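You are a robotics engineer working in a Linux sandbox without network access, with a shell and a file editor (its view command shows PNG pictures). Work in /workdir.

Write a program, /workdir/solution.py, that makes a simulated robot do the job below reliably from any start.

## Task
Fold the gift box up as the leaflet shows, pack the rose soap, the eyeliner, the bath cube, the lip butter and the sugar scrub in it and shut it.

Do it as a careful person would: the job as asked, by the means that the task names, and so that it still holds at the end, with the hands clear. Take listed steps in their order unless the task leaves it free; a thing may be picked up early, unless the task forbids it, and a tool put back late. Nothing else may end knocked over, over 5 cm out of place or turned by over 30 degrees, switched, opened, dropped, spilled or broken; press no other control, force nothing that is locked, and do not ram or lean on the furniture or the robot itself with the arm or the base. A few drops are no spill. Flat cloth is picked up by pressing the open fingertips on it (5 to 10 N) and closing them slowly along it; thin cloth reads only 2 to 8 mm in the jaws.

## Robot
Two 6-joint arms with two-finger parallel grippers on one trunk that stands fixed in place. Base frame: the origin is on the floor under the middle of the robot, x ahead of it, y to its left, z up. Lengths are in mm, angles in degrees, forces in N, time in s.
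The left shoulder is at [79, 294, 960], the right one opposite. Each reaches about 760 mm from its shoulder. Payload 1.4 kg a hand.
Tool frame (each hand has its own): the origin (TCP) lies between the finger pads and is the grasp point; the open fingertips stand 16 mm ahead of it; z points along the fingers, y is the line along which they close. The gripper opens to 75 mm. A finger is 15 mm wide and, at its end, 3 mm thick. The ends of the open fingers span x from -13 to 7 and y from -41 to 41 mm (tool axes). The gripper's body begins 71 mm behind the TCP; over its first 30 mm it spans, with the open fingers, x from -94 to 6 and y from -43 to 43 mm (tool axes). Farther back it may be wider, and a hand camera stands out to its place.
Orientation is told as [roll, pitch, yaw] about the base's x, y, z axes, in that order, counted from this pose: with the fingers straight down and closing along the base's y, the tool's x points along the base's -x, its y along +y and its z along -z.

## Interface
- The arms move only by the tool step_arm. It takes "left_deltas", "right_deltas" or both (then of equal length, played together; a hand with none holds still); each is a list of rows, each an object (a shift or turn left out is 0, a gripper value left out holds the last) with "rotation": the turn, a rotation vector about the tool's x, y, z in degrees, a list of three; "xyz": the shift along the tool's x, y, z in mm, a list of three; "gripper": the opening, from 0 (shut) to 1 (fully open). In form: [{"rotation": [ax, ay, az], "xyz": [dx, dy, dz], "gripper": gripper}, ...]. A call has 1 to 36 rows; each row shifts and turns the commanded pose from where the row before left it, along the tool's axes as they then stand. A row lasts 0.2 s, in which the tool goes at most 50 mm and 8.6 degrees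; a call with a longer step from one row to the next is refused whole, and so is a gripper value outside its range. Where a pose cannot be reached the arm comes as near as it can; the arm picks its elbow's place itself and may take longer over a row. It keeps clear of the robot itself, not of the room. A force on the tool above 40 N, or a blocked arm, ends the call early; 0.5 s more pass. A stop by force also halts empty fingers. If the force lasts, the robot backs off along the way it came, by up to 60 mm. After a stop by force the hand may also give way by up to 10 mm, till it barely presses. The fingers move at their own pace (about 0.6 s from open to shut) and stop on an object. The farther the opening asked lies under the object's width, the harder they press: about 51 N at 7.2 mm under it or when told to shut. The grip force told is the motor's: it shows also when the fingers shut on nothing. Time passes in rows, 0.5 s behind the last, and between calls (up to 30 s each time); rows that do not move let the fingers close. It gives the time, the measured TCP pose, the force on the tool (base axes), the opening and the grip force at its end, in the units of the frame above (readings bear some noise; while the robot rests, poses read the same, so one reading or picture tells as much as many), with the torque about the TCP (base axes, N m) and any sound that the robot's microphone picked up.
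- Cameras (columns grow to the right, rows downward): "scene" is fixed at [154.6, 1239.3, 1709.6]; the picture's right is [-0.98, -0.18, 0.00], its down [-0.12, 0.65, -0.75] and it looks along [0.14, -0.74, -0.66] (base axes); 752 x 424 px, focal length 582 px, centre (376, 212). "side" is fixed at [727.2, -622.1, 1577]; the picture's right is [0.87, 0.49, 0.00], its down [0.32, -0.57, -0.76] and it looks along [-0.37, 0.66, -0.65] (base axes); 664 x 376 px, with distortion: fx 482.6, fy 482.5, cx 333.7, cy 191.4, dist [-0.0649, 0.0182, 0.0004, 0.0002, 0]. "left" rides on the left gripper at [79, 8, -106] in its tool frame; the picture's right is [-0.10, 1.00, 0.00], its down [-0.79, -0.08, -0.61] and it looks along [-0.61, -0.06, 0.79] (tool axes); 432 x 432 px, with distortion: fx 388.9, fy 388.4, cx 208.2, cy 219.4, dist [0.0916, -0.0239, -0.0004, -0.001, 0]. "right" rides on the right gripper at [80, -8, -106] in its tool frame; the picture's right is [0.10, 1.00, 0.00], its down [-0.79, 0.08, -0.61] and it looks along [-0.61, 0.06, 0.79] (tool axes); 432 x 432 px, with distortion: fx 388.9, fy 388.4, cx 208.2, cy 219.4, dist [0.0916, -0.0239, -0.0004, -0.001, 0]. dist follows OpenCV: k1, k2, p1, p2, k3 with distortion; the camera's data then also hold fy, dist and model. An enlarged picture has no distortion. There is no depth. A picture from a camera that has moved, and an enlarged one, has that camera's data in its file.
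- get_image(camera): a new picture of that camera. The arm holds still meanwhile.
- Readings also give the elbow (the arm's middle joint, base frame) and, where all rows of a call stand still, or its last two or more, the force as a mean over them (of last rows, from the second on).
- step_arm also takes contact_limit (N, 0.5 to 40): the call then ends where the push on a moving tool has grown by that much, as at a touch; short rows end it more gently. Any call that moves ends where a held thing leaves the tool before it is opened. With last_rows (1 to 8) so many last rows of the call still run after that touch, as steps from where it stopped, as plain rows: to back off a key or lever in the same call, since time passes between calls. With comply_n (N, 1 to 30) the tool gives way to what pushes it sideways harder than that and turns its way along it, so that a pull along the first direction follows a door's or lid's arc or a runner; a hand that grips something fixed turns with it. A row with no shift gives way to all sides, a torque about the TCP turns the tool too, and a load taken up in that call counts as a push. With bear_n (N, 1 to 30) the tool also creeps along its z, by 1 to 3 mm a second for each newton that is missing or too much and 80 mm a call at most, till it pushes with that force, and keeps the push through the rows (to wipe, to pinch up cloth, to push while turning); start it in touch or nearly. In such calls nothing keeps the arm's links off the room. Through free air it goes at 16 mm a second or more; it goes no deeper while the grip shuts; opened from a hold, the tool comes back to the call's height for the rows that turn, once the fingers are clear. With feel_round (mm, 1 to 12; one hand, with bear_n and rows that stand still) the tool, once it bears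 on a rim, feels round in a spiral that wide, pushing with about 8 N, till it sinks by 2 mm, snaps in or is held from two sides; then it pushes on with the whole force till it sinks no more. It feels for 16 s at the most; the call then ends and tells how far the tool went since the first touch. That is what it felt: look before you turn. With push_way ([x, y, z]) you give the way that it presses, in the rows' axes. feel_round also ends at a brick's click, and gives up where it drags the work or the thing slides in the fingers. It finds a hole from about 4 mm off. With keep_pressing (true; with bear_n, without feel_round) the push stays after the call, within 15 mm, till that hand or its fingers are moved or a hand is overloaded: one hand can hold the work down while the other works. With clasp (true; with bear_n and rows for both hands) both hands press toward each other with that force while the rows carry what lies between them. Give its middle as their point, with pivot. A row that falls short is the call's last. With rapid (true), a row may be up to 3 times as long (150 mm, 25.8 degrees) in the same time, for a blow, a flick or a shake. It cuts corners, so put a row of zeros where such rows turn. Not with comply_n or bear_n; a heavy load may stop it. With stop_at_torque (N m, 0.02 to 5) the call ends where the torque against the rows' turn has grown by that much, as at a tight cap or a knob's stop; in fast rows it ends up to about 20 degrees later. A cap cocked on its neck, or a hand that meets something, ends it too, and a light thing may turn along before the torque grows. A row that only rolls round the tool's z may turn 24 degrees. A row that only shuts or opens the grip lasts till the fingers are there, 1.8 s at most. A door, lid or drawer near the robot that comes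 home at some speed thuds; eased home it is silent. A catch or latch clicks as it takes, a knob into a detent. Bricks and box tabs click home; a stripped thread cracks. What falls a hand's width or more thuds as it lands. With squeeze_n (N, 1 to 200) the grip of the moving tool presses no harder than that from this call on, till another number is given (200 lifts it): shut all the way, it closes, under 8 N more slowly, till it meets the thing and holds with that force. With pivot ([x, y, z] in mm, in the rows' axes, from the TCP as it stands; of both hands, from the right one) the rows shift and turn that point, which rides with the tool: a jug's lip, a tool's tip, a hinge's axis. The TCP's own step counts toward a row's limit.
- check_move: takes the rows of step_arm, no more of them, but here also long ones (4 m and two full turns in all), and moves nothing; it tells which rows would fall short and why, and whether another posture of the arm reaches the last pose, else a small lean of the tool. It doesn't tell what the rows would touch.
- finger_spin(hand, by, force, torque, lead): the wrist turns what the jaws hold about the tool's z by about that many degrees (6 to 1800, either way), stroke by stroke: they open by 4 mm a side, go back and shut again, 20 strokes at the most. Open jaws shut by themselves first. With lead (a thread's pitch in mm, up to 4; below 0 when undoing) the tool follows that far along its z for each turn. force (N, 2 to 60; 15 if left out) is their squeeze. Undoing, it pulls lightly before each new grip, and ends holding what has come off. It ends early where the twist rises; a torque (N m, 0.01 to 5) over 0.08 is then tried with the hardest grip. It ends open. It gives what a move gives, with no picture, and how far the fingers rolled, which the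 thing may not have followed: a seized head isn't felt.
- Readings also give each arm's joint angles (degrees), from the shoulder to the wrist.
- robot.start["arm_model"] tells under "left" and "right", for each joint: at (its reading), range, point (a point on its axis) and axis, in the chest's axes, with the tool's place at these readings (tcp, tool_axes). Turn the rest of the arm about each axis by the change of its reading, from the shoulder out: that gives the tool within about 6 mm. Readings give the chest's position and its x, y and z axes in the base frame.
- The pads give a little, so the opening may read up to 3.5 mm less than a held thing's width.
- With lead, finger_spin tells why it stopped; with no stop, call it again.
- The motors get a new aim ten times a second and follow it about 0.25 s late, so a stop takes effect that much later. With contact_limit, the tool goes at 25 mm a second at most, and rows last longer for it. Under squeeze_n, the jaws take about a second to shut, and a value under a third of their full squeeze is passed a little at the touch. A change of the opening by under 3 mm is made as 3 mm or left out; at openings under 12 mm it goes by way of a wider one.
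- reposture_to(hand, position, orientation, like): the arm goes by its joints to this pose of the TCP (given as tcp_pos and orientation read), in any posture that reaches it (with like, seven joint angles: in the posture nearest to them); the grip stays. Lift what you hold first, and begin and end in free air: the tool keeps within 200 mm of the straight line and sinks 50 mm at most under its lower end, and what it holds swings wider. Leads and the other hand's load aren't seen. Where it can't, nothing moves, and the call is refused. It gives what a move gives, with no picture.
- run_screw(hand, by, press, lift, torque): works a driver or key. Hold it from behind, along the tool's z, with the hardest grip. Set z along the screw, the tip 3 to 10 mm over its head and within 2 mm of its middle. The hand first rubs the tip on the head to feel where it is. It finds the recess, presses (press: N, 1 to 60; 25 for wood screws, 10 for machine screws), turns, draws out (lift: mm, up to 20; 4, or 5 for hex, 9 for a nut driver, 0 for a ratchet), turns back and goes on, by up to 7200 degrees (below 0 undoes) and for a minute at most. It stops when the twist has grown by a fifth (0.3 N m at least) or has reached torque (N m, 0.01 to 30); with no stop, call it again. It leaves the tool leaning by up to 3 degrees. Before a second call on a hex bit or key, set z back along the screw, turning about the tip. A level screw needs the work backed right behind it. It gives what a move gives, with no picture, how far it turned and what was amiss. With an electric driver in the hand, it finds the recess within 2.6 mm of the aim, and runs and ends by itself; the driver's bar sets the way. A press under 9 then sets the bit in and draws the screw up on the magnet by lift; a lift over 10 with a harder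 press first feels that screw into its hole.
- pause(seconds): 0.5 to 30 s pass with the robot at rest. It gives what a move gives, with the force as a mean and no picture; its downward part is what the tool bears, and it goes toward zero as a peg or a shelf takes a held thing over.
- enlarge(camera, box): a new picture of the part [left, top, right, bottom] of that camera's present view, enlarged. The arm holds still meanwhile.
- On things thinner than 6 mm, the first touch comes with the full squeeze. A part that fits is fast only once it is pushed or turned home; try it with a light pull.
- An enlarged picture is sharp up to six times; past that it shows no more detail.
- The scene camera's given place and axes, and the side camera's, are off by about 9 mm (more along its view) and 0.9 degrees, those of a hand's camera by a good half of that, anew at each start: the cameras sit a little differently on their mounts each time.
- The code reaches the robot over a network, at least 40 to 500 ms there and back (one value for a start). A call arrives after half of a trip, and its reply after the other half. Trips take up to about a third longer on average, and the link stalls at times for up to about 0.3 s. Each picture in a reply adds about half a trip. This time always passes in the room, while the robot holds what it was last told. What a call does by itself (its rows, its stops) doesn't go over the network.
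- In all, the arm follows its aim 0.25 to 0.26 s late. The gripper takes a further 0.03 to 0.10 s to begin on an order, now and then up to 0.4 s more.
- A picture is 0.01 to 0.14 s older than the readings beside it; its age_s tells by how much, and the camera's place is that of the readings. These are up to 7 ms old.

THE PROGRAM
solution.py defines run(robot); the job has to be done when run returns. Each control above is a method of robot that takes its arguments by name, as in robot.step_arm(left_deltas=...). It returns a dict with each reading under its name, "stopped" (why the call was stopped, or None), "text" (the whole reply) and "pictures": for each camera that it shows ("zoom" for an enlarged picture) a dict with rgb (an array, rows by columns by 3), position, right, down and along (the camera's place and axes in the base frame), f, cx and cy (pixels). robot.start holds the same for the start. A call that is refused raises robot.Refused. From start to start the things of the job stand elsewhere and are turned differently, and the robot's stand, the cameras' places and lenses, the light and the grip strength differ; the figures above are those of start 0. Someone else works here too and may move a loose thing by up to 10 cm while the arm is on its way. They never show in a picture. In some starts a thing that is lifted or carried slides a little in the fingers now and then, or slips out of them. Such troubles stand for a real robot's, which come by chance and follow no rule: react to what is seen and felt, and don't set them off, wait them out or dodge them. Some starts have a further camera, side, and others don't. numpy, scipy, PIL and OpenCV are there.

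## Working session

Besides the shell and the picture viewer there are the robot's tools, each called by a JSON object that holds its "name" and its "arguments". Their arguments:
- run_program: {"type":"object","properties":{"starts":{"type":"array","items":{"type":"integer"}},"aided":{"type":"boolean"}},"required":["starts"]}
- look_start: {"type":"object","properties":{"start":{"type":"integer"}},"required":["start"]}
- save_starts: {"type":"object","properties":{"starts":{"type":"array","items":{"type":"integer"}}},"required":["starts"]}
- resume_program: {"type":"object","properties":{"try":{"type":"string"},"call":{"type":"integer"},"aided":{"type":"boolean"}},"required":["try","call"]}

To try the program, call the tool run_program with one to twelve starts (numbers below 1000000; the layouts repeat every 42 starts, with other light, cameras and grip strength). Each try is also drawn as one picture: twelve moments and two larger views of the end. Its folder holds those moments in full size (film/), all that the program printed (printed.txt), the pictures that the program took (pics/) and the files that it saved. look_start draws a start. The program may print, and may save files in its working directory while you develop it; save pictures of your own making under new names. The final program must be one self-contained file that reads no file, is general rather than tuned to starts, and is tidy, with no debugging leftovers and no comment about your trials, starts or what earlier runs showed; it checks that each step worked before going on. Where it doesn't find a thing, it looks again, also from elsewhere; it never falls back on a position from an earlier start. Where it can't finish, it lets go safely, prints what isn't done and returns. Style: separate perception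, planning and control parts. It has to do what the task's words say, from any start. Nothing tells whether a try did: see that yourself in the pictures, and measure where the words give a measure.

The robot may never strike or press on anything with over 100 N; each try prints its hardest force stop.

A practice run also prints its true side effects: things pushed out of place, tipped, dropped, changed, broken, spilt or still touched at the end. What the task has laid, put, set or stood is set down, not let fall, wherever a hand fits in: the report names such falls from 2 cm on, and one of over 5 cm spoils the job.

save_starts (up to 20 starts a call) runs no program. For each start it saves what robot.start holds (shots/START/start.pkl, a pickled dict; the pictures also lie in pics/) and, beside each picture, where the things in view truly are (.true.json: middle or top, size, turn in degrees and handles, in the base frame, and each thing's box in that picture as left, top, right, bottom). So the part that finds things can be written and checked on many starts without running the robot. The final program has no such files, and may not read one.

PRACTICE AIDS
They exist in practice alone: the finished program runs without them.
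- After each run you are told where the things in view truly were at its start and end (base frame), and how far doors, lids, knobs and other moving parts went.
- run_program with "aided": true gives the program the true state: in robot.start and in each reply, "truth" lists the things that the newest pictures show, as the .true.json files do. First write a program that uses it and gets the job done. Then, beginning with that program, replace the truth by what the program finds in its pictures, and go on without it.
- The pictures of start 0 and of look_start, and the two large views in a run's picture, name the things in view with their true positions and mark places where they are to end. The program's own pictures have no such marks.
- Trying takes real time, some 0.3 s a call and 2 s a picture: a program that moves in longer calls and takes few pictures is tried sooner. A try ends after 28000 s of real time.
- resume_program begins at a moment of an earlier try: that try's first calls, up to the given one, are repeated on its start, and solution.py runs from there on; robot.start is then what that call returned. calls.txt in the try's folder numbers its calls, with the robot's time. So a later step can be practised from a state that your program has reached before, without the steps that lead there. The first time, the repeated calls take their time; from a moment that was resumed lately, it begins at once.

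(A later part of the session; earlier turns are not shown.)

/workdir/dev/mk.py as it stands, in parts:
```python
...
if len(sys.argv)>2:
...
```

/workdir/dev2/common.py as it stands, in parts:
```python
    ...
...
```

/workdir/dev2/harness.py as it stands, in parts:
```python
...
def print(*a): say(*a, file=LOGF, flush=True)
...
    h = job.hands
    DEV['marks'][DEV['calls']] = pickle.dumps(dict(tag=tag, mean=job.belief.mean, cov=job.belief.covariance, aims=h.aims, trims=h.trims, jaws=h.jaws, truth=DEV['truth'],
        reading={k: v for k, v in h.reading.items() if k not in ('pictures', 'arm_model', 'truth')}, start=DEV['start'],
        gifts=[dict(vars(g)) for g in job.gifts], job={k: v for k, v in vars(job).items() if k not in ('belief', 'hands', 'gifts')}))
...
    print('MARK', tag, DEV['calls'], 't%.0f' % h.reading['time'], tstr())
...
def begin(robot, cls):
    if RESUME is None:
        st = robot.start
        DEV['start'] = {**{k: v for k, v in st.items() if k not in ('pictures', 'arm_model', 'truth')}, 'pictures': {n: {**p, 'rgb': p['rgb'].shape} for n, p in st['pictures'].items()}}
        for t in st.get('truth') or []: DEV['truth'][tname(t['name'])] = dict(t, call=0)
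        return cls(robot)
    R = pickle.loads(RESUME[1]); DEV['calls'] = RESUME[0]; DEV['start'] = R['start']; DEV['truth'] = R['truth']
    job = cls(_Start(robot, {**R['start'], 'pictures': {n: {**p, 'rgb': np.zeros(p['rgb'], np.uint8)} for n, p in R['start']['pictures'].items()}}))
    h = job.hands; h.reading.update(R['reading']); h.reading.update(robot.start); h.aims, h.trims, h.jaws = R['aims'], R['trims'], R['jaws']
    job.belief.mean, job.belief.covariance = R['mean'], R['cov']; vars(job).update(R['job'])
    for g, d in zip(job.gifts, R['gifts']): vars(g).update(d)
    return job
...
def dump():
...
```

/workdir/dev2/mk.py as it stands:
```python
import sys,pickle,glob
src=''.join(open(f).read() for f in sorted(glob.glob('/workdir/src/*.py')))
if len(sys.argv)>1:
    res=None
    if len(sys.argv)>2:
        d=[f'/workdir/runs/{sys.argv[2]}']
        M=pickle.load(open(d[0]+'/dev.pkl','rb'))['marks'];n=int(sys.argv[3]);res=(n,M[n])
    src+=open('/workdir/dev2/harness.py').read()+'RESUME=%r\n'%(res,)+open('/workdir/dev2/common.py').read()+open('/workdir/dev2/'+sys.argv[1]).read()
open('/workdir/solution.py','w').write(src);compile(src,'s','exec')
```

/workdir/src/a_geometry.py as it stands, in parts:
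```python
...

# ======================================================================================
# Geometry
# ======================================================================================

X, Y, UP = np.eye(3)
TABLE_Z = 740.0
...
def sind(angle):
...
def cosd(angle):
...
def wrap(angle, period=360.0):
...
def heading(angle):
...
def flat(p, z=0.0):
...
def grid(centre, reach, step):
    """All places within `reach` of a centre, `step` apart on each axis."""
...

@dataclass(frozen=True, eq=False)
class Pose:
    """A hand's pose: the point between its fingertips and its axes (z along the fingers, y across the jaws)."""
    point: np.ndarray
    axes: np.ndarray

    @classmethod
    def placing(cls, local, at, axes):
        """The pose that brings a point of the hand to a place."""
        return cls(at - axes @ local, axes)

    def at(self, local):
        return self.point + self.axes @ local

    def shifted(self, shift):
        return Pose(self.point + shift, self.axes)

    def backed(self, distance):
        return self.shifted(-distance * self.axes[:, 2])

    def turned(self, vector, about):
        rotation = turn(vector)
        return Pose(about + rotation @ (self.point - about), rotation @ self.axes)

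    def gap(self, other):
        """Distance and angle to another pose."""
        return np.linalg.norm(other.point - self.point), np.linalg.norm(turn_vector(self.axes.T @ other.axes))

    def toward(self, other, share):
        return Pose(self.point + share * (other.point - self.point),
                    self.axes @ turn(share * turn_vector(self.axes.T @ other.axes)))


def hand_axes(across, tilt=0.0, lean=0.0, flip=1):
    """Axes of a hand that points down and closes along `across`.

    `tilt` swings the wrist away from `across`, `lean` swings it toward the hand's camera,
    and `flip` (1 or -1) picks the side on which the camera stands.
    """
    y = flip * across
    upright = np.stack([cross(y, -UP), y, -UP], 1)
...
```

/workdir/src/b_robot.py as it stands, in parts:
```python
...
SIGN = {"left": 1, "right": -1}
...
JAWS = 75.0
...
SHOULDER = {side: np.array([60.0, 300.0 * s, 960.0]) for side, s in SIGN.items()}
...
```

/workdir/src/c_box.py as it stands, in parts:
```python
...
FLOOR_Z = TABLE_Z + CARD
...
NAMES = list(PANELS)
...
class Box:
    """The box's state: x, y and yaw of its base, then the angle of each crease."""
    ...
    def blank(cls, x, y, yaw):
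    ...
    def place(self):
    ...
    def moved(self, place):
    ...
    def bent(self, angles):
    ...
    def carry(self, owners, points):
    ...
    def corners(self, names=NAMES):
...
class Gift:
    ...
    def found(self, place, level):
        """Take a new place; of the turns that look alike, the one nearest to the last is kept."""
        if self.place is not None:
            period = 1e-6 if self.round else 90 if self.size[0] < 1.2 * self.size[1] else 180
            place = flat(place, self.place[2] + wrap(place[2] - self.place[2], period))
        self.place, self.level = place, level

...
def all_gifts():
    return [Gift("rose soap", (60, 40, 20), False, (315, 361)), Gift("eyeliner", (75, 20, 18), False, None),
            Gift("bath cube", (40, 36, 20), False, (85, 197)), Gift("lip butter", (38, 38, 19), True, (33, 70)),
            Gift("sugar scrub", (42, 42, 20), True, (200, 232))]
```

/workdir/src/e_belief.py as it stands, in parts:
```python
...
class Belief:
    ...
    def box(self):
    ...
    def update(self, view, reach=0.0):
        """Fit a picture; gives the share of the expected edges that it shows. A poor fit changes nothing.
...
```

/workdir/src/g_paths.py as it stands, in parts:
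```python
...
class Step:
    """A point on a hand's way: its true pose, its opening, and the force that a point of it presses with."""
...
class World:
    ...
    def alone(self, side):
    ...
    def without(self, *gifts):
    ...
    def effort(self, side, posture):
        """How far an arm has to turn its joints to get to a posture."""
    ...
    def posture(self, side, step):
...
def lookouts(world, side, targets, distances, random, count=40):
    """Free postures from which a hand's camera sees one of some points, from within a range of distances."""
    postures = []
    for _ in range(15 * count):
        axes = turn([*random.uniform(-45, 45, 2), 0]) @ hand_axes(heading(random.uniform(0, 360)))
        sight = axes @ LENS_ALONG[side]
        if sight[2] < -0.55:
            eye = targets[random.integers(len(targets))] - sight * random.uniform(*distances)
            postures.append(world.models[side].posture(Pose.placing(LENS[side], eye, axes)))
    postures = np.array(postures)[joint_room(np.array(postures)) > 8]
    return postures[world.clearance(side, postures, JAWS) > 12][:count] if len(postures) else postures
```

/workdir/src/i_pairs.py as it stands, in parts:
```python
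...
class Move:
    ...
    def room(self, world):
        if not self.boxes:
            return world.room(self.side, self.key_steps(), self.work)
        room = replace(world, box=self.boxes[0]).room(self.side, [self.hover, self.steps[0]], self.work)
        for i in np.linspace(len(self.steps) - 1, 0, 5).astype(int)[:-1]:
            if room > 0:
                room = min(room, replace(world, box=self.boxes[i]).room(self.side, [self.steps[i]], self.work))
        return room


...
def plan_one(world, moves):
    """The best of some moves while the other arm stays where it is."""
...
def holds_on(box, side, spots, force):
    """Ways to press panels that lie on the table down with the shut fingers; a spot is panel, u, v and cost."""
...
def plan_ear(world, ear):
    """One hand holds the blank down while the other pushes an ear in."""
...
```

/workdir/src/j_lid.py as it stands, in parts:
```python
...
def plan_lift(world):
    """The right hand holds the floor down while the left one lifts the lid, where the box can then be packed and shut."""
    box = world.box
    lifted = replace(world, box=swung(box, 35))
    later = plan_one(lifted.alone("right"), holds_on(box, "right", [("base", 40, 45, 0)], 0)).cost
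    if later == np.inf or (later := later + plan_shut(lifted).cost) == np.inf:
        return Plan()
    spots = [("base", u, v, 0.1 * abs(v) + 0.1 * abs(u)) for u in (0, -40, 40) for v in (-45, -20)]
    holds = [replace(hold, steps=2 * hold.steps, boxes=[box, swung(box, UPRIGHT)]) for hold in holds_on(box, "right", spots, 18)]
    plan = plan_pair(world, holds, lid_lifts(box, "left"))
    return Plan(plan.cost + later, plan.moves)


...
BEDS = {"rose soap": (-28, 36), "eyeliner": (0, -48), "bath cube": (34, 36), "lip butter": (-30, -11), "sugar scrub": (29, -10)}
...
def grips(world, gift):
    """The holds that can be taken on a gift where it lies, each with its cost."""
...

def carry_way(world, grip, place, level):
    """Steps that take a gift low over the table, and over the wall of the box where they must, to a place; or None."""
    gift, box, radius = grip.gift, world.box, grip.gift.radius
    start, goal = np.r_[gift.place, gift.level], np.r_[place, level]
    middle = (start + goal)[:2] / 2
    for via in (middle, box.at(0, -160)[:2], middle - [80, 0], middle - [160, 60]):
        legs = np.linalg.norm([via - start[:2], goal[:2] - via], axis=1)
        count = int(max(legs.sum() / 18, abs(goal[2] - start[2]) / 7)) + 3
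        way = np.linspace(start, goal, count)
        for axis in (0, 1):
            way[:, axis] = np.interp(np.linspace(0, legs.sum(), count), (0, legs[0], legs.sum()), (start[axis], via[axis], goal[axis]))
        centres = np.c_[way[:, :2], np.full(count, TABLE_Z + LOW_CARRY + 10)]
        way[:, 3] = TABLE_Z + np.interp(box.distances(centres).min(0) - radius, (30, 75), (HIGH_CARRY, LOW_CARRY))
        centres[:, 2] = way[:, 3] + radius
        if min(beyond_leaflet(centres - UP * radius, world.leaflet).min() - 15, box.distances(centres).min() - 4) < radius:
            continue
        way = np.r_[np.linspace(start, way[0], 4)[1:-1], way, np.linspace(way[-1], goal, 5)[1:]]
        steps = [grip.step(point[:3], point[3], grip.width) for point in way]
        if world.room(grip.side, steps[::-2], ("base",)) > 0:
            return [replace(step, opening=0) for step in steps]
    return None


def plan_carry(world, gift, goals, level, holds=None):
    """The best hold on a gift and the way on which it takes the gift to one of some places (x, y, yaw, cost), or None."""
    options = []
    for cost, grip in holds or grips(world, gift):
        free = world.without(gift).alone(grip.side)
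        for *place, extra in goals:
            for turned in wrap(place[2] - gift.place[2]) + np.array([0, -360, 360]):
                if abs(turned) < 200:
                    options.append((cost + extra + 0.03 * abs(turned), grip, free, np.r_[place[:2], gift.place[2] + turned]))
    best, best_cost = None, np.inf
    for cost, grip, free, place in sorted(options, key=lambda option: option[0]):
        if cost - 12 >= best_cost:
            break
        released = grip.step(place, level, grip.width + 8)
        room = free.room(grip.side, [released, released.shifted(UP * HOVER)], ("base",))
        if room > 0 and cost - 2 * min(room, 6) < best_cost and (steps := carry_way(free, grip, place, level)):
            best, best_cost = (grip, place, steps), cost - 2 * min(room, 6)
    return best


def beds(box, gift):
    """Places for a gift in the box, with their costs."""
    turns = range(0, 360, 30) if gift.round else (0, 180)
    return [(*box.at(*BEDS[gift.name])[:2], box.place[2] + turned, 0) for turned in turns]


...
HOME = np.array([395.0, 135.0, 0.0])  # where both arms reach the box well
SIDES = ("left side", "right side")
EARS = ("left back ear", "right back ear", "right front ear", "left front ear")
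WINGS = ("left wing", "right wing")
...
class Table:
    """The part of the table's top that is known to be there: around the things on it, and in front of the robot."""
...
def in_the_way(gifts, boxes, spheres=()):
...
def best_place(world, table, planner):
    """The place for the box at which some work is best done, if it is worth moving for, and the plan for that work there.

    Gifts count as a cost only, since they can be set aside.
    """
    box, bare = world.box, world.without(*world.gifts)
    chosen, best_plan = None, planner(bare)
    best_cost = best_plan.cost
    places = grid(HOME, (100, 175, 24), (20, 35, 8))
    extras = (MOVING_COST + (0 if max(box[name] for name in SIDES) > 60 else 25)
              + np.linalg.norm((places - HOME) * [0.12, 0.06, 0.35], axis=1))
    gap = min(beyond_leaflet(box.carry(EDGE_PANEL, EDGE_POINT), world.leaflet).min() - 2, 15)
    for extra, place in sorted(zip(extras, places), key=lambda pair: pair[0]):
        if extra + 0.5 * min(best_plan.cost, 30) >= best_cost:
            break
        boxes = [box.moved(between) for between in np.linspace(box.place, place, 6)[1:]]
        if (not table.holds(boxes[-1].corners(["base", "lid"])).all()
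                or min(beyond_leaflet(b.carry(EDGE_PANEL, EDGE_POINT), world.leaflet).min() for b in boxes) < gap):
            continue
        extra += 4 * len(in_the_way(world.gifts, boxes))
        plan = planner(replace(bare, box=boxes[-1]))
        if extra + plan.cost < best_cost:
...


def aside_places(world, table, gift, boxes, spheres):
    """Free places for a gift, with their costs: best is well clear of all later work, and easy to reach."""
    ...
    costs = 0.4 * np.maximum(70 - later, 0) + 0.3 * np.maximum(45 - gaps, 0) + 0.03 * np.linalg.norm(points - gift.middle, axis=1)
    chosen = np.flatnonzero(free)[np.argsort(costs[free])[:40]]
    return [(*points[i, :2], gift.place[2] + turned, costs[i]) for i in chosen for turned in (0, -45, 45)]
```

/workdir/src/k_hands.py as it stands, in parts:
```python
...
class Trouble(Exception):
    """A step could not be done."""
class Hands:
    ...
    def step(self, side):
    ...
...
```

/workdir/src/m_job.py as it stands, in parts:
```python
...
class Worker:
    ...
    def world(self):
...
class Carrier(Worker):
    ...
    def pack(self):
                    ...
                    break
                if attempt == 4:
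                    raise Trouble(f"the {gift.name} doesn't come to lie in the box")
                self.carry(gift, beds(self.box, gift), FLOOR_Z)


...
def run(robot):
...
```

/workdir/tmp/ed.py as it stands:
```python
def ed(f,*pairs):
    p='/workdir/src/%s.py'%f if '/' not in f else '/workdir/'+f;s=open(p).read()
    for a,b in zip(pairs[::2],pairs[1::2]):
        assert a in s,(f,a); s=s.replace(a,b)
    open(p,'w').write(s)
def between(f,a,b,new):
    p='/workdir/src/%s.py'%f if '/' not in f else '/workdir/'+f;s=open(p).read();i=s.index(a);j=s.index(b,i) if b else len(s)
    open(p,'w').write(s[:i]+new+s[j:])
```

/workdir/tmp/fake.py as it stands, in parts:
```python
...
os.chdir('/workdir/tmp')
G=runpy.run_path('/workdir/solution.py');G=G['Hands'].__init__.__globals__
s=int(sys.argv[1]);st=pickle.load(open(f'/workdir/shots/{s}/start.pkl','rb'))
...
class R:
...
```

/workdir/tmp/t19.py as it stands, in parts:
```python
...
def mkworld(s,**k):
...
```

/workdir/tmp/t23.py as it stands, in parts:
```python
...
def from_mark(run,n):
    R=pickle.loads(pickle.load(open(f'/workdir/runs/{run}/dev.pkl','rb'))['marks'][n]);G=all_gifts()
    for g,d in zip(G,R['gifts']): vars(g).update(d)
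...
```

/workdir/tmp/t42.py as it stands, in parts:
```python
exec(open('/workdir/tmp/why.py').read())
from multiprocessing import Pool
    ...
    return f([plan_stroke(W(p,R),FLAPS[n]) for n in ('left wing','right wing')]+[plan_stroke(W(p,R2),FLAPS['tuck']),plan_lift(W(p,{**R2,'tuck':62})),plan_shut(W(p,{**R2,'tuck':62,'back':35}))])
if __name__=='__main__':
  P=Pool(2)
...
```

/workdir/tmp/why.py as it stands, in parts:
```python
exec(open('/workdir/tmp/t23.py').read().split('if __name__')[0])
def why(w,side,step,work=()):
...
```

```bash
''')
ed('m_job',[('''    def look(self, name, reach''','''    def release(self):
        """Let go with each hand that is at work."""
        for side in sorted(self.busy):
            holding = self.hands.width(side) > self.hands.jaws[side] + 1.5
            self.let_go(side, 25 * holding, HOVER * unit(UP - self.hands.pose(side).axes[:, 2]))

    def withdraw(self):
        for side in SIGN:
            self.park(side)

    def recover(self):
        """See how things stand after a step has gone wrong."""
        if len(self.calibrated) < len(SIGN):
            self.withdraw()
        else:
            self.belief.expect()
            self.inspect()

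    def look(self, name, reach''')])
ed('k_hands',[('''        """Go through free air by way of some postures."""''','''        """Go through free air by way of some postures; tells whether the arm got there."""'''),
('''            raise Trouble(f"the {side} arm was stopped on its way")
        self.anchor(side)
''','''            return False
        self.anchor(side)
        return True
'''),('''    def settle(''','''    def grip(self, side, opening, **options):
        """Work the jaws while the hand keeps its aim."""
        return self._play({side: [(self.aims[side], opening)] * 3}, **options)

    def settle(''')])
ed('d_views',[('''    def moved(self, posture):
        """The view that this hand's camera would have in another posture, for planning."""
        view = copy.copy(self)
        view.postures = {**self.postures, self.name: posture}''','''    def moved(self, postures):
        """The view that this hand's camera would have with the arms in other postures, for planning."""
        view = copy.copy(self)
        view.postures = postures''')])
ed('a_geometry',[('''    def shows(self''','''    def frame(self, points, border):
        """The part of the picture (left, top, right, bottom) around some points."""
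        pixels = self.project(points)
        return np.clip([pixels.min(0) - border, pixels.max(0) + border], 0, self.size - 1).astype(int).ravel().tolist()

    def shows(self''')])
ed('h_folds',[('''    flap: Flap
    hinge''','''    flap: Flap
    spot: float
    hinge'''),("kind(side, flap, *flap","kind(side, flap, spot, *flap"),
('''    def at(self, tilt, width''','''    def renewed(self, box):
        hinge, outward, _, _ = self.flap.section(box, self.spot)
        return replace(self, hinge=hinge, outward=outward)

    def at(self, tilt, width'''),
("inside, load, squeeze, best_top = 2.0, HOLD, 14.0, 50\n","""inside, load, squeeze, best_top, seconds = 2.0, HOLD, 14.0, 50, 0

    @property
    def outcome(self):
        return self.angle + 14, 12
"""),
('''    @property
    def load(self):''','''    @property
    def seconds(self):
        return 5 if self.peak > 139 else 2 if self.flap.peak < 100 else 0

    @property
    def outcome(self):
        return (83, 4) if self.flap.peak < 100 else (max(rest_angle(self.peak) - 3, self.angle), 12)

    @property
    def load(self):''')])
E
cat > dev2/common.py <<'E'
def mstr(job, m):
    if isinstance(m, Stroke): return '%s %s a%.0f in%.0f top%d lean%d K%.1f' % (type(m).__name__, short(m.flap.creases[-1]), m.angle, m.inside, m.top, m.lean, job.world.stiffness(m.side, m.start))
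    p = m.steps[0].pose; return '%s at %s z %s x %s c%.0f' % (m.side[0], job.box.local(p.point).astype(int), np.round(p.axes[:, 2] @ job.box.axes, 1), np.round(p.axes[:, 0] @ job.box.axes, 1), m.cost)
def hook(cls, name, before=None, after=None):
    f = getattr(cls, name)
    def g(job, *a, **k):
        t = time.process_time()
        if before: before(job, *a)
        r = f(job, *a, **k)
        if after: after(job, r, time.process_time() - t, *a)
        return r
    setattr(cls, name, g)
def fresh(): return {n: a for n, a in tangles().items() if n in INDEX and DEV['truth'][n]['call'] > DEV.get('since', 0)}
RESCUE = True
def _inspect(job, reach=0.0):
    DEV['since'] = DEV['calls']; DEV['group'] = DEV['calls']; err = None
    try: _inspect0(job, reach)
    except Trouble as e: err = e
    DEV['group'] = None; T = fresh(); bad = {n: job.box[n] - a for n, a in T.items() if abs(job.box[n] - a) > 5}; d = job.box.place - tplace()
    print('SEEN', 'n%d' % sum(v['call'] > DEV['since'] for v in DEV['views']), '%d,%d,%d' % tuple(job.box.place), ' '.join('%s=%.0f' % (short(n), job.box[n]) + ('(%+.0f)' % (job.box[n] - T[n]) if abs(job.box[n] - T.get(n, job.box[n])) > 2 else '') for n in sorted(NAMES[1:]) if abs(job.box[n]) > 5 or n in bad))
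    if T and (bad or err or np.abs(d).max() > 20):
        print('WRONG', err, bad, d)
        if RESCUE:
            for n, a in T.items():
                if n in bad or job.belief.spread(n) > 3: job.belief.expect_angle(n, a, 1.5)
            job.belief.expect_place(tplace() + getattr(job, 'off', 0), 3, 1); job.look('scene'); job.look_well(job.idle, (220, 380)); err = None
    elif T: job.off = d
    if err: raise err
    if not job.busy: mark(job, 'seen', True)
_inspect0 = Worker.inspect; Worker.inspect = _inspect
_init0 = Trouble.__init__
def _tinit(self, *a): Exception.__init__(self, *a); print('TROUBLE', DEV['calls'], *a)
Trouble.__init__ = _tinit
TASKS = 'find_box find_gifts fold_sides fold_ears roll_front fold_lid_flaps raise_back pack shut'.split()
for _n in TASKS: hook(Folder, _n, after=lambda job, r, t, n=_n: mark(job, n))
hook(Folder, 'arrange', after=lambda job, r, t, p, work: print('PLAN', DEV['calls'], '%.0fs' % t, ' | '.join(mstr(job, m) for m in r)))
hook(Folder, 'slide', before=lambda job, m: print('SLIDE', job.box.place, m.boxes[-1].place, m.work[:1], mstr(job, m)))
def gerr(job, g, place):
    t = DEV['truth'].get(g.name)
    return '' if not t or place is None else 'err %s tilt %s z%.0f' % (np.r_[place[:2] - t['centre'][:2] - getattr(job, 'off', np.zeros(3))[:2], 0 if g.round else wrap(place[2] - t['yaw'], 180)].astype(int), t['tilt'], t['foot_top_z'][0])
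def _sight(job, r, t, g, view):
    print('  sight #%d' % view.call, view.name, short(g.name), '%.2f' % r[0], None if r[1] is None else r[1].astype(int), gerr(job, g, r[1]))
    DEV['views'].append(dict(call=view.call, name=view.name, meta=view.meta, png=view.jpg, postures=view.postures, openings=view.openings, mean=job.belief.mean.copy(), cov=job.belief.covariance.copy(), truth=copy.deepcopy(DEV['truth']), gift=g.name, leaflet=job.leaflet, found=r))
hook(Carrier, 'sight', after=_sight)
hook(Carrier, 'reach_for', after=lambda job, r, t, g, *a: print('CARRY', DEV['calls'], g.name, r[0].side, r[0].across, r[0].lean, g.place.astype(int), r[1].astype(int)))
hook(Carrier, 'carry', after=lambda job, *a: mark(job, 'carried', True))
hook(Hands, 'grip', after=lambda h, r, t, side, o: show(JOB[0], side, 'grip'))
_run0 = run
def whole(skip=(), stop=None):
    def body(job):
        globals()['Folder'] = lambda robot: job
        for n in list(skip) + (TASKS[TASKS.index(stop):] if stop else []): setattr(job, n, lambda: None)
        _run0(job.hands.robot); print('END t%.0f' % job.hands.reading['time'], tstr())
    return wrap_run(body, Folder)
E
echo "run = whole(TASKS[:2] if RESUME else ())" > dev2/all.py
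python3 - <<'E'
exec(open('/workdir/tmp/ed.py').read())
ed('dev2/harness.py',"def mark(job, tag):","def mark(job, tag, quiet=False):","    print('MARK', tag,","    if quiet: return print('  mark', DEV['calls'])\n    print('MARK', tag,","args=(a, k),","args=(a, k), group=DEV.get('group'),")
between('tmp/fake.py',"G['Worker'].look=",None,'''def _look(job,name,reach=0):
    B=job.belief;n=G['BOX_VALUES'];B.covariance[:n]=0;B.covariance[:,:n]=0;B.loosen(np.arange(n),np.ones(n)*.5);return .9
G['Worker'].look=_look;G['RESCUE']=False;G['fresh']=lambda:{}
def _sight(job,g,view):
    if g.place is not None: return 1,g.place,g.level
    t=T[g.name];return 1,np.array([*t['centre'][:2],t['yaw']])+np.r_[(job.box.place-G['tplace']())[:2],0],740.
G['Carrier'].sight=_sight
_r=G['Carrier'].reach_for
def _rf(job,*a):
    p=_r(job,*a);R.floor=p[0].width;return p
G['Carrier'].reach_for=_rf;R.floor=0
G['hook'](G['Carrier'],'carry',after=lambda*a:setattr(R,'floor',0))
def _ck(h,*a): h.clicks+=1
G['hook'](G['Hands'],'grip',after=_ck)
if len(sys.argv)>2: G['Worker'].look_well=lambda job,*a:_look(job,0)
G['LOGF']=open('/workdir/tmp/log%d.txt'%s,'w')
G['run'](R())
''')
ed('tmp/fake.py',"=75*r['gripper']","=max(75*r['gripper'],R.floor)")
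E
python3 dev2/mk.py all.py; time python3 tmp/fake.py 12; grep -v "^ " tmp/log12.txt | grep -v SEEN | cut -c1-150
```

```text
TROUBLE 1 the left camera can't make the blank out
TROUBLE 4 the left camera can't make the blank out
TROUBLE 7 the left camera can't make the blank out
TROUBLE 10 the left camera can't make the blank out
Not done: find the box, find the gifts, fold the sides up, fold the ears in, roll the front wall, fold the lid's flaps, fold the back wall up, pack th
END t10 389,325,-13 
real	0m3.439s
user	0m4.101s
sys	0m0.362s
```

```bash
cd /workdir; head -8 tmp/log12.txt | cut -c1-150; cat > tmp/t43.py <<'E'
exec(open('/workdir/tmp/why.py').read())
w=mkworld(12);rng=np.random.default_rng(0)
for d in (0,20):
  for side in SIGN:
    t=time.time();print(len(lookouts(replace(w,doubts={h:d for h in SIGN}),side,w.box.corners(),(190,330),rng)),time.time()-t)
E
python3 tmp/t43.py x
```

```text
  look #1 scene 0.97 [19.1 -4.5  0.6] 
TROUBLE 1 the left camera can't make the blank out
  look #4 scene 0.96 [17.  -6.8  0.8] 
TROUBLE 4 the left camera can't make the blank out
  look #7 scene 0.96 [17.8 -6.3  0.9] 
TROUBLE 7 the left camera can't make the blank out
  look #10 scene 0.96 [18.3 -5.7  0.9] 
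TROUBLE 10 the left camera can't make the blank out
40 0.05412101745605469
10 0.037807464599609375
0 0.04764294624328613
0 0.03876018524169922
```

```bash
cd /workdir; sed -i 's/JAWS) > 12\]\[:count\]/JAWS) > 8][:count]/' src/g_paths.py; python3 dev2/mk.py all.py; time python3 tmp/fake.py 12; grep -v "^ " tmp/log12.txt | grep -v SEEN | sed -E 's/ +/ /g; s/z \[[^]]*\] x \[[^]]*\]//g' | cut -c1-110
```

```text
in vars(job).items() if k not in ('belief', 'hands', 'gifts')}))
        ^^^^^^^^^^^^^^^^^^^^^^^^^^^^^^^^^^^^^^^^^^^^^^^^^^^^^^^^^^^^^^^^^^^^^^^^^^^^^^^^^^^^^^^^^^^^^^^^^^^^^^^^^^^^^^^^^^^^^^^^^^^^^
_pickle.PicklingError: Can't pickle <class '<run_path>.Table'>: import of module '<run_path>' failed

MARK find_box 14 t42 389,325,-13 
Traceback (most recent call last):
_pickle.PicklingError: Can't pickle <class '<run_path>.Table'>: import of module '<run_path>' failed

real	0m4.124s
user	0m4.382s
sys	0m0.223s
```

```bash
cd /workdir; python3 - <<'E'
exec(open('/workdir/tmp/ed.py').read())
ed('dev2/harness.py',"job={k: v for k, v in vars(job).items() if k not in ('belief', 'hands', 'gifts')}))","table=job.table and job.table.reaches, job={k: v for k, v in vars(job).items() if k not in ('belief', 'hands', 'gifts', 'table') and not callable(v)}))",
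"    for g, d in zip(job.gifts, R['gifts'])","    job.table = Table.__new__(Table); job.table.reaches = R['table']\n    for g, d in zip(job.gifts, R['gifts'])")
E
python3 dev2/mk.py all.py; time python3 tmp/fake.py 12; grep -v "^ " tmp/log12.txt | grep -v SEEN | sed -E 's/ +/ /g; s/z \[[^]]*\] x \[[^]]*\]//g' | cut -c1-110
```

```text
MARK find_box 14 t42 389,325,-13 
MARK find_gifts 18 t46 389,325,-13 
PLAN 18 0s Pry rs a-0 in2 top50 lean0 K1.2
PLAN 27 0s Pry rs a14 in2 top50 lean0 K1.2
PLAN 36 0s Pry rs a28 in2 top50 lean0 K1.2
PLAN 45 0s Sweep rs a42 in29 top45 lean0 K1.3
PLAN 55 0s Pry ls a-0 in2 top40 lean-15 K2.5
PLAN 64 0s Pry ls a14 in2 top40 lean-15 K2.5
PLAN 73 0s Pry ls a28 in2 top40 lean-15 K2.5
PLAN 82 0s Sweep ls a42 in29 top40 lean0 K3.1
MARK fold_sides 92 t210 389,325,-13 
PLAN 92 0s Pry inn a-0 in2 top50 lean0 K1.8
PLAN 101 0s Pry inn a12 in2 top50 lean0 K1.8
PLAN 110 1s r at [ -43 -114 6]  c14 | l at [-108 126 9]  c5
CARRY 127 eyeliner right 270 42 [437 -19 -83] [ 630 -75 -128]
CARRY 142 rose soap left 90 30 [344 71 -16] [580 50 -16]
SLIDE [408.1 320.5 -12.4] [395. 170. 8.] ('right side',) l at [84 35 23]  c1
PLAN 159 66s r at [ 0 -120 3]  c0 | l at [110 116 10]  c5
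SLIDE [395. 170. 8.] [355. 170. -16.] ('right side',) l at [85 0 23]  c1
PLAN 179 81s l at [ 0 170 3]  c3 | r at [ 115 -123 8]  c5
SLIDE [355. 170. -16.] [415. 170. 0.] ('left side',) l at [-85 35 23]  c1
PLAN 199 99s l at [ 0 125 3]  c0 | r at [-114 -119 9]  c13
MARK fold_ears 214 t438 389,325,-13 
PLAN 214 0s Sweep ls a75 in52 top25 lean0 K2.2
PLAN 225 0s Sweep rs a75 in52 top25 lean0 K1.2
PLAN 235 1s l at [ 0 48 3]  c11 | r at [ -43 -205 11]  c8
MARK roll_front 272 t542 389,325,-13 
PLAN 272 0s Pry lw a0 in2 top35 lean-15 K2.1
PLAN 281 0s Pry lw a14 in2 top35 lean-15 K2.1
PLAN 290 0s Pry lw a28 in2 top35 lean-15 K2.1
PLAN 299 0s Sweep lw a42 in34 top35 lean0 K2.5
PLAN 309 0s Pry rw a0 in2 top50 lean0 K1.0
PLAN 319 0s Pry rw a14 in2 top50 lean0 K1.0
PLAN 328 0s Pry rw a28 in2 top50 lean0 K1.0
PLAN 337 0s Sweep rw a42 in34 top45 lean0 K1.3
PLAN 347 0s Pry tuc a0 in2 top50 lean0 K1.4
PLAN 356 0s Pry tuc a14 in2 top50 lean0 K1.4
PLAN 365 0s Pry tuc a28 in2 top50 lean0 K1.4
PLAN 374 0s Sweep tuc a42 in35 top45 lean0 K1.5
MARK fold_lid_flaps 383 t753 389,325,-13 
CARRY 385 lip butter right 330 0 [351 -80 85] [280 50 85]
SLIDE [415. 170. 0.] [415. -5. 0.] ('left side',) l at [-82 35 23]  c1
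PLAN 403 87s r at [ 0 -45 3]  c4 | l at [ 0 312 19]  c6
MARK raise_back 425 t836 389,325,-13 
TROUBLE 425 the hands find no way to carry the rose soap
TROUBLE 426 the hands find no way to carry the rose soap
TROUBLE 427 the hands find no way to carry the rose soap
TROUBLE 428 the hands find no way to carry the rose soap
Not done: pack the gifts, shut the lid, draw the hands back. Reason: the hands find no way to carry the rose s
END t843 389,325,-13 
real	6m1.573s
user	6m3.577s
sys	0m0.216s
```

```bash
cd /workdir; cat > tmp/t44.py <<'E'
exec(open('/workdir/tmp/why.py').read())
import cProfile,pstats
w=mkworld(12,**{'left side':85,'right side':85,'inner':16,'left back ear':85,'right back ear':85});w=replace(w,box=w.box.moved([395,170,8]),gifts=[])
cProfile.run("[plan_ear(w,'right front ear') for _ in range(3)]",'/tmp/p');pstats.Stats('/tmp/p').sort_stats('cumtime').print_stats(14)
E
python3 tmp/t44.py x | tail -17 | cut -c1-130 | sed 's/\/workdir\/src\///'
```

```text
   ncalls  tottime  percall  cumtime  percall filename:lineno(function)
        1    0.000    0.000    2.090    2.090 {built-in method builtins.exec}
        1    0.001    0.001    2.090    2.090 <string>:1(<module>)
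        3    0.011    0.004    2.089    0.696 i_pairs.py:100(plan_ear)
        3    0.007    0.002    1.453    0.484 i_pairs.py:49(plan_pair)
       12    0.002    0.000    1.086    0.090 i_pairs.py:30(feasible)
     1632    0.002    0.000    0.937    0.001 i_pairs.py:20(room)
     1632    0.015    0.000    0.932    0.001 g_paths.py:100(room)
        6    0.110    0.018    0.573    0.096 i_pairs.py:75(ear_pushes)
      654    0.043    0.000    0.447    0.001 g_paths.py:78(clearance)
     1965    0.039    0.000    0.354    0.000 g_paths.py:53(between_arms)
     5013    0.025    0.000    0.248    0.000 b_robot.py:150(posture)
     1965    0.238    0.000    0.238    0.000 {built-in method scipy.spatial._distance_pybind.cdist_euclidean}
     4290    0.148    0.000    0.225    0.000 b_robot.py:28(link_frames)
```

```bash
cd /workdir; python3 - <<'E'
exec(open('/workdir/tmp/ed.py').read())
ed('j_lid','''    later = plan_one(lifted.alone("right"), holds_on(box, "right", [("base", 40, 45, 0)], 0)).cost
''','''    later = packing_cost(lifted)
''',"grid(HOME, (100, 175, 24), (20, 35, 8))","grid(HOME, (100, 180, 20), (20, 45, 10))",
"extra + 0.5 * min(best_plan.cost, 30)","extra + 0.8 * min(best_plan.cost, 28)","extra += 4 * len","extra += 6 * len",
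'''    chosen = np.flatnonzero(free)''','''    reach = np.linalg.norm((points - SHOULDER["right"])[:, :2], axis=1)
    costs += 0.1 * np.maximum(reach - 520, 0)
    free &= reach < 630
    chosen = np.flatnonzero(free)''',
'''

# ======================================================================================
# Planning: where to work''','''

def packing_cost(world):
    """How far the right hand has to lean to reach the farthest bed."""
    gift = next(gift for gift in all_gifts() if BEDS[gift.name] == max(BEDS.values()))
    gift.found(np.array(beds(world.box, gift)[0][:3]), FLOOR_Z)
    return min((0.4 * abs(grip.lean) for _, grip in grips(world, gift) if grip.side == "right"), default=np.inf)


# ======================================================================================
# Planning: where to work''')
E
cat > tmp/all42.sh <<'E'
cd /workdir; for s in "$@"; do echo $s; done | OMP_NUM_THREADS=1 xargs -P2 -I{} python3 tmp/fake.py {} q >/dev/null 2>&1
E
cat > tmp/sum42.py <<'E'
import re,sys
for s in map(int,sys.argv[1:]):
    o=[]
    for l in open(f'/workdir/tmp/log{s}.txt'):
        if l.startswith('SLIDE'): o.append(('P' if 'side' in l else 'F')+','.join('%d'%float(x) for x in re.findall(r'\[([^]]*)\]',l)[1].split()))
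        elif l.startswith('CARRY'): o.append('c' if ' right ' in l else 'L')
        elif l.startswith('MARK') and 'find' not in l: o.append('|')
        elif l.startswith(('TROUBLE','Traceb')): o.append('!'+l.strip()[-32:]);break
        elif l.startswith('END'): o.append(l.split()[1])
    print(s,' '.join(o).replace('c c','cc').replace('c c','cc'))
E
python3 dev2/mk.py all.py; time bash tmp/all42.sh 11 21 12 8 3 5 32 1; python3 tmp/sum42.py 11 21 12 8 3 5 32 1
```

```text
11 P355,180,0 | P295,180,-10 P375,180,0 | | | P335,90,-10 | !nd no way to carry the rose soap
21 P355,180,10 | P395,180,0 P375,180,10 P335,180,-10 P395,180,0 | | P395,135,10 | P335,90,-10 | ccc L c | | t783
12 | c L !nd no way to carry the rose soap
8 | L L P375,225,0 P335,180,10 !nd no way to carry the rose soap
3 | P395,135,0 | | | P335,90,-10 | !nd no way to carry the rose soap
5 P395,135,0 | | | | P335,90,-10 | c !ind no way to carry the eyeliner
32 | | cc P395,135,0 | | P335,90,-10 | ccccc | | t793
1 c L P375,180,-10 | P415,135,0 | | | P375,45,-10 | c !ind no way to carry the eyeliner
real	8m25.942s
user	16m29.031s
sys	0m1.696s
```

```bash
cd /workdir; python3 - <<'E'
exec(open('/workdir/tmp/ed.py').read())
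ed('tmp/fake.py',"G['run'](R())","G['dump']=lambda:pickle.dump(dict(marks=G['DEV']['marks']),open('/workdir/tmp/dev%d.pkl'%s,'wb'))\nG['run'](R())")
ed('tmp/t23.py',"open(f'/workdir/runs/{run}/dev.pkl','rb')","open(f'/workdir/runs/{run}/dev.pkl' if isinstance(run,str) else f'/workdir/tmp/dev{run}.pkl','rb')")
E
cat > tmp/t45.py <<'E'
exec(open('/workdir/tmp/why.py').read())
A={n:90 for n in NAMES[1:]};A.update(back=35,lid=0,tuck=62)
w=mkworld(3,**A);w=replace(w,box=w.box.moved([335,90,-10]));g=w.gifts[0];print(g.place)
for c,grip in grips(w,g)[:12]:
    print(int(c),grip.side,grip.across,grip.lean,[why(w.without(g).alone('right'),'right',grip.step(np.array(b[:3]),FLOOR_Z,grip.width+8),('base',))[0] for b in beds(w.box,g)])
E
python3 tmp/t45.py x
```

```text
[ 217. -102.  -18.]
33 right 90 -30 [{'joint': -43}, {'left side': -9, 'left back ear': -1, 'trunk': -16}]
```

```bash
cd /workdir; cat > tmp/t46.py <<'E'
exec(open('/workdir/tmp/why.py').read())
from multiprocessing import Pool
A={n:90 for n in NAMES[1:]};A.update(back=35,lid=0,tuck=62)
LAY=[dict(BEDS),{"rose soap": (-28, -8), "eyeliner": (0, -50), "bath cube": (36, -8), "lip butter": (-32, 42), "sugar scrub": (24, 42)}]
def beds(box, gift):
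    turns = range(0, 360, 30) if gift.round else range(0,360,90) if gift.size[0]<50 else (0, 180)
    return [(*box.at(*BEDS[gift.name])[:2], box.place[2] + turned, 0) for turned in turns]
def one(a):
    p,l=a;BEDS.update(LAY[l]);n=np.zeros((2,5),int)
    for s in range(0,42,2):
        w=mkworld(s,**A);w=replace(w,box=w.box.moved(p));out=in_the_way(w.gifts,[w.box,Box.blank(*HOME)]);G=w.gifts
        for g in out: g.place=np.array([2000.,0,0])
        for i,g in enumerate(G):
            if g not in out: n[0,i]+=1;n[1,i]+=plan_carry(w,g,beds(w.box,g),FLOOR_Z) is None
            g.place,g.level=np.array(beds(w.box,g)[0][:3]),FLOOR_Z
    return p,l,n[1],n[0]
if __name__=='__main__':
    for r in Pool(2).map(one,[(p,l) for p in ((395,135,0),(395,90,-10),(395,45,0),(375,45,-10),(400,0,0),(440,0,0)) for l in (0,1)],1): print(*r)
E
time python3 tmp/t46.py x
```

```text
(395, 135, 0) 0 [2 4 2 1 0] [14 16 13 18 19]
(395, 135, 0) 1 [ 2 16  5 15 16] [14 16 13 18 19]
(395, 90, -10) 0 [2 4 2 1 0] [14 16 13 18 19]
(395, 90, -10) 1 [ 2 16  4  3 16] [14 16 13 18 19]
(395, 45, 0) 0 [2 4 1 1 0] [14 16 13 18 19]
(395, 45, 0) 1 [ 2 16  5  3  4] [14 16 13 18 19]
(375, 45, -10) 0 [2 4 1 1 0] [14 16 13 18 19]
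(375, 45, -10) 1 [ 2 16  5  3  4] [14 16 13 18 19]
(400, 0, 0) 0 [2 4 1 1 0] [13 15 13 16 17]
(400, 0, 0) 1 [ 2 15  4  3  4] [13 15 13 16 17]
(440, 0, 0) 0 [2 2 1 1 0] [13 12 12 16 16]
(440, 0, 0) 1 [ 2 12  2  3  4] [13 12 12 16 16]
real	0m24.513s
user	0m47.760s
sys	0m0.216s
```

```bash
cd /workdir; python3 - <<'E'
exec(open('/workdir/tmp/ed.py').read())
ed('j_lid',"if gift.round else (0, 180)\n    return [(*box.at","if gift.round else range(0, 360, gift.period)\n    return [(*box.at",
"min((0.4 * abs(grip.lean)","min((0.6 * max(abs(grip.lean) - 25, 0)",
"costs += 0.1 * np.maximum(reach - 520, 0)","costs += 0.1 * np.maximum(reach - 520, 0) + 0.3 * np.maximum(290 - points[:, 0], 0)")
open('/workdir/src/j_lid.py','a').write('''

def packing_goals(world, table, gift):
    """Where to carry a gift next, and at what level: to its bed, or first to a place where it can be gripped for that."""
    goals = beds(world.box, gift)
    if plan_carry(world, gift, goals, FLOOR_Z):
        return goals, FLOOR_Z
    halts = (halt for halt in aside_places(world, table, gift, [world.box], ())
             if plan_carry(world.without(gift), replace(gift, place=np.array(halt[:3]), level=TABLE_Z), goals, FLOOR_Z))
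    return list(itertools.islice(halts, 20)), TABLE_Z
''')
ed('c_box','''            period = 1e-6 if self.round else 90 if self.size[0] < 1.2 * self.size[1] else 180
            place = flat(place, self.place[2] + wrap(place[2] - self.place[2], period))
''','''            place = flat(place, self.place[2] + (0 if self.round else wrap(place[2] - self.place[2], self.period)))
''','''    @property
    def middle''','''    @property
    def period(self):
        return 90 if self.size[0] < 1.2 * self.size[1] else 180

    @property
    def middle''')
ed('m_job',"self.carry(gift, beds(self.box, gift), FLOOR_Z)","self.carry(gift, *packing_goals(self.world, self.table, gift))","if attempt == 4:\n                    raise Trouble(f\"the {gift.name}","if attempt == 5:\n                    raise Trouble(f\"the {gift.name}")
E
cat > tmp/t46.py <<'E'
exec(open('/workdir/tmp/why.py').read())
from multiprocessing import Pool
A={n:90 for n in NAMES[1:]};A.update(back=35,lid=0,tuck=62)
def one(s):
    w=mkworld(s);tb=Table(w.box,w.leaflet,w.gifts);w=replace(w,box=w.box.bent(A).moved([375,135,0]));out=in_the_way(w.gifts,[w.box,Box.blank(*HOME)]);G=w.gifts;o=[]
    for g in out: g.place=np.array([2000.,0,0])
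    for i,g in enumerate(G):
        if g not in out:
            goals,lev=packing_goals(w,tb,g)
            if plan_carry(w,g,goals,lev) is None: o.append((s,g.name,g.place,len(goals),[(x.across,x.lean) for _,x in grips(w,g)]))
        g.place,g.level=np.array(beds(w.box,g)[0][:3]),FLOOR_Z
    return o
if __name__=='__main__':
    for r in sum(Pool(2).map(one,range(42),1),[]): print(*r)
E
time python3 tmp/t46.py x
```

```text
1 eyeliner [ 664.  -37. -127.] 20 []
2 eyeliner [699. -93. 166.] 20 []
24 eyeliner [578. -84. -73.] 20 []
26 rose soap [666. -19. 120.] 20 []
30 lip butter [ 204. -273.  162.] 20 []
33 rose soap [697.  54. 131.] 20 []
36 bath cube [696. -87. 168.] 20 []
real	0m19.564s
user	0m37.734s
sys	0m0.492s
```

```bash
cd /workdir; python3 - <<'E'
exec(open('/workdir/tmp/ed.py').read())
between('j_lid','@dataclass(frozen=True, eq=False)\nclass Grip','def carry_way','''@dataclass(frozen=True, eq=False)
class Grip:
    """A hand's hold on a gift: the bearing of the jaws in the gift's axes, and the hand's lean.

    Jaws that come askew turn the gift as they close.
    """
    side: str
    gift: Gift
    across: float
    lean: float
    skew: float

    @property
    def width(self):
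        return self.gift.size[0 if self.across % 180 == 0 else 1]

    @property
    def place(self):
        return self.gift.place + [0, 0, self.skew]

    def step(self, place, level, opening=0.0):
        """Where the hand is when the gift lies at a place."""
        axes = hand_axes(heading(place[2] + self.across), 0, self.lean)
        height = 4 + 6 * cosd(self.lean) + 7 * abs(sind(self.lean))
        return Step(Pose.placing([0, 0, -6], flat(place, level + height), axes), opening)

    def around(self, gap):
        width = self.width if self.gift.round else (self.width + 20 * abs(sind(self.skew))) / cosd(self.skew)
        return self.step(self.place, self.gift.level, min(width + 2 * gap, JAWS))


def grips(world, gift):
    """The holds that can be taken on a gift where it lies, each with its cost; awkward ones only if there are few others."""
    found = []
    bearings = range(0, 360, 30) if gift.round else (90, 270, 0, 180) if gift.size[0] < 62 else (90, 270)
    for skews, leans in (((0,), (0, 15, -15, 30, -30, 42, -45)), ((10, -10, 20, -20, 32, -32, 45, -45), range(-54, 55, 9))):
        for side, across, lean, skew in itertools.product(SIGN, bearings, leans, skews if len(found) < 2 else ()):
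            grip = Grip(side, gift, across, lean, skew)
            step = grip.around(9)
            if abs(skew) <= 72 - grip.width:
                room = world.without(gift).alone(side).room(side, [step, step.shifted(UP * 50)], ("base",))
                cost = 0.5 * (abs(lean) + grip.width - min(room, 10)) + abs(skew) + 0.03 * world.effort(side, world.posture(side, step))
                found += [(cost, grip)] * (room > 0)
    return sorted(found, key=lambda pair: pair[0])


''')
ed('j_lid',"start, goal = np.r_[gift.place, gift.level]","start, goal = np.r_[grip.place, gift.level]","wrap(place[2] - gift.place[2]) + np","wrap(place[2] - grip.place[2]) + np","gift.place[2] + turned]))\n    best","grip.place[2] + turned]))\n    best",
"                found += [(cost, grip)] * (room > 0)\n","                if room > 0:\n                    found.append((cost, grip))\n")
E
time python3 tmp/t46.py x; cat > tmp/t45.py <<'E'
exec(open('/workdir/tmp/why.py').read())
for s,i in ((30,3),(2,1),(1,1),(33,0)):
  w=mkworld(s);g=w.gifts[i];w=replace(w,box=w.box.moved([400,300,0]))
  for side in SIGN:
    o=[]
    for a in range(0,360,10):
      for lean in range(-60,61,6):
        for tilt in (0,-15,15,-30,30,-45,45):
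          st=Step(Pose(flat(g.place,TABLE_Z+8+abs(tilt)/6),hand_axes(heading(g.place[2]+a),tilt,lean)),g.size[1]+14);r=w.without(g).alone(side).room(side,[st],('base',))
          if r>-8: o.append((int(r),a,lean,tilt))
    print(s,side,len(o),sorted(o,key=lambda x:-x[0] if g.round else abs(wrap(x[1]-90,180))+abs(x[3])-min(x[0],0)*9)[:5])
E
python3 tmp/t45.py x
```

```text
33 rose soap [697.  54. 131.] 20 []
30 left 121 [(10, 210, 30, -30), (7, 180, 42, -15), (7, 200, 36, -30), (7, 210, 36, -30), (7, 240, 36, -45)]
30 right 884 [(27, 180, 6, -45), (27, 200, -6, -30), (26, 200, -12, -30), (26, 200, 0, -30), (25, 20, 30, 30)]
2 left 1 [(-4, 280, 54, -45)]
2 right 307 [(0, 280, 48, 0), (17, 270, 42, 15), (2, 270, 48, 15), (0, 290, 48, 0), (13, 260, 42, 15)]
1 left 217 [(5, 90, -24, 45), (13, 90, -18, 45), (20, 90, -12, 45), (27, 90, -6, 45), (30, 90, 0, 45)]
1 right 390 [(0, 270, 48, 0), (16, 260, 42, 0), (0, 260, 48, 0), (15, 270, 36, -15), (17, 270, 42, -15)]
33 left 257 [(0, 280, 48, 0), (1, 270, 42, 15), (2, 270, 48, 15), (0, 290, 48, 0), (2, 260, 48, 15)]
33 right 38 [(7, 280, 36, 45), (9, 280, 42, 45), (1, 280, 48, 45), (2, 110, -12, -45), (9, 290, 36, 45)]
real	0m29.720s
user	0m57.407s
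sys	0m1.098s
```

```bash
cd /workdir; python3 - <<'E'
exec(open('/workdir/tmp/ed.py').read())
ed('j_lid',"    skew: float\n","    skew: float\n    tilt: float\n","self.across), 0, self.lean)\n        height = 4 + 6 * cosd(self.lean) + 7 * abs(sind(self.lean))","self.across), self.tilt, self.lean)\n        height = 4 + 6 * cosd(self.lean) + 7 * abs(sind(self.lean)) + self.width / 2 * abs(sind(self.tilt))",
"the hand's lean.\n","the hand's lean and tilt.\n")
between('j_lid',"    for skews, leans in","            step = grip.around(9)",'''    plain = (0, 15, -15, 30, -30, 42, -45), (0,), (0,)
    awkward = range(-45, 46, 9), (0, 10, -10, 20, -20, 32, -32), (0, 14, -14)
    for choices in (plain, awkward):
        for side, across, lean, skew, tilt in itertools.product(SIGN, bearings, *choices) if len(found) < 2 else ():
            grip = Grip(side, gift, across, lean, skew, tilt)
''')
between('j_lid',"            if abs(skew) <= 72","    return sorted(found",'''            room = world.without(gift).alone(side).room(side, [step, step.shifted(UP * 50)], ("base",))
            if room > 0 and abs(skew) <= 72 - grip.width:
                cost = 0.5 * (abs(lean) + grip.width - min(room, 10)) + abs(skew) + 2 * abs(tilt)
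                found.append((cost + 0.03 * world.effort(side, world.posture(side, step)), grip))
''')
E
time python3 tmp/t46.py x;python3 dev2/mk.py all.py; time python3 tmp/fake.py 4 q; python3 tmp/sum42.py 4; cp solution.py tmp/sol_fake.py; sed -i "s#run_path('/workdir/solution.py')#run_path(os.environ.get('SOL','/workdir/solution.py'))#" tmp/fake.py; (SOL=/workdir/tmp/sol_fake.py nohup bash tmp/all42.sh $(seq 0 41) >/dev/null 2>&1 &)
```

```text
4 | | | | | L cc L cc | | t761
real	0m25.191s
user	0m48.937s
sys	0m0.562s

real	0m15.626s
user	0m15.880s
sys	0m0.176s
```

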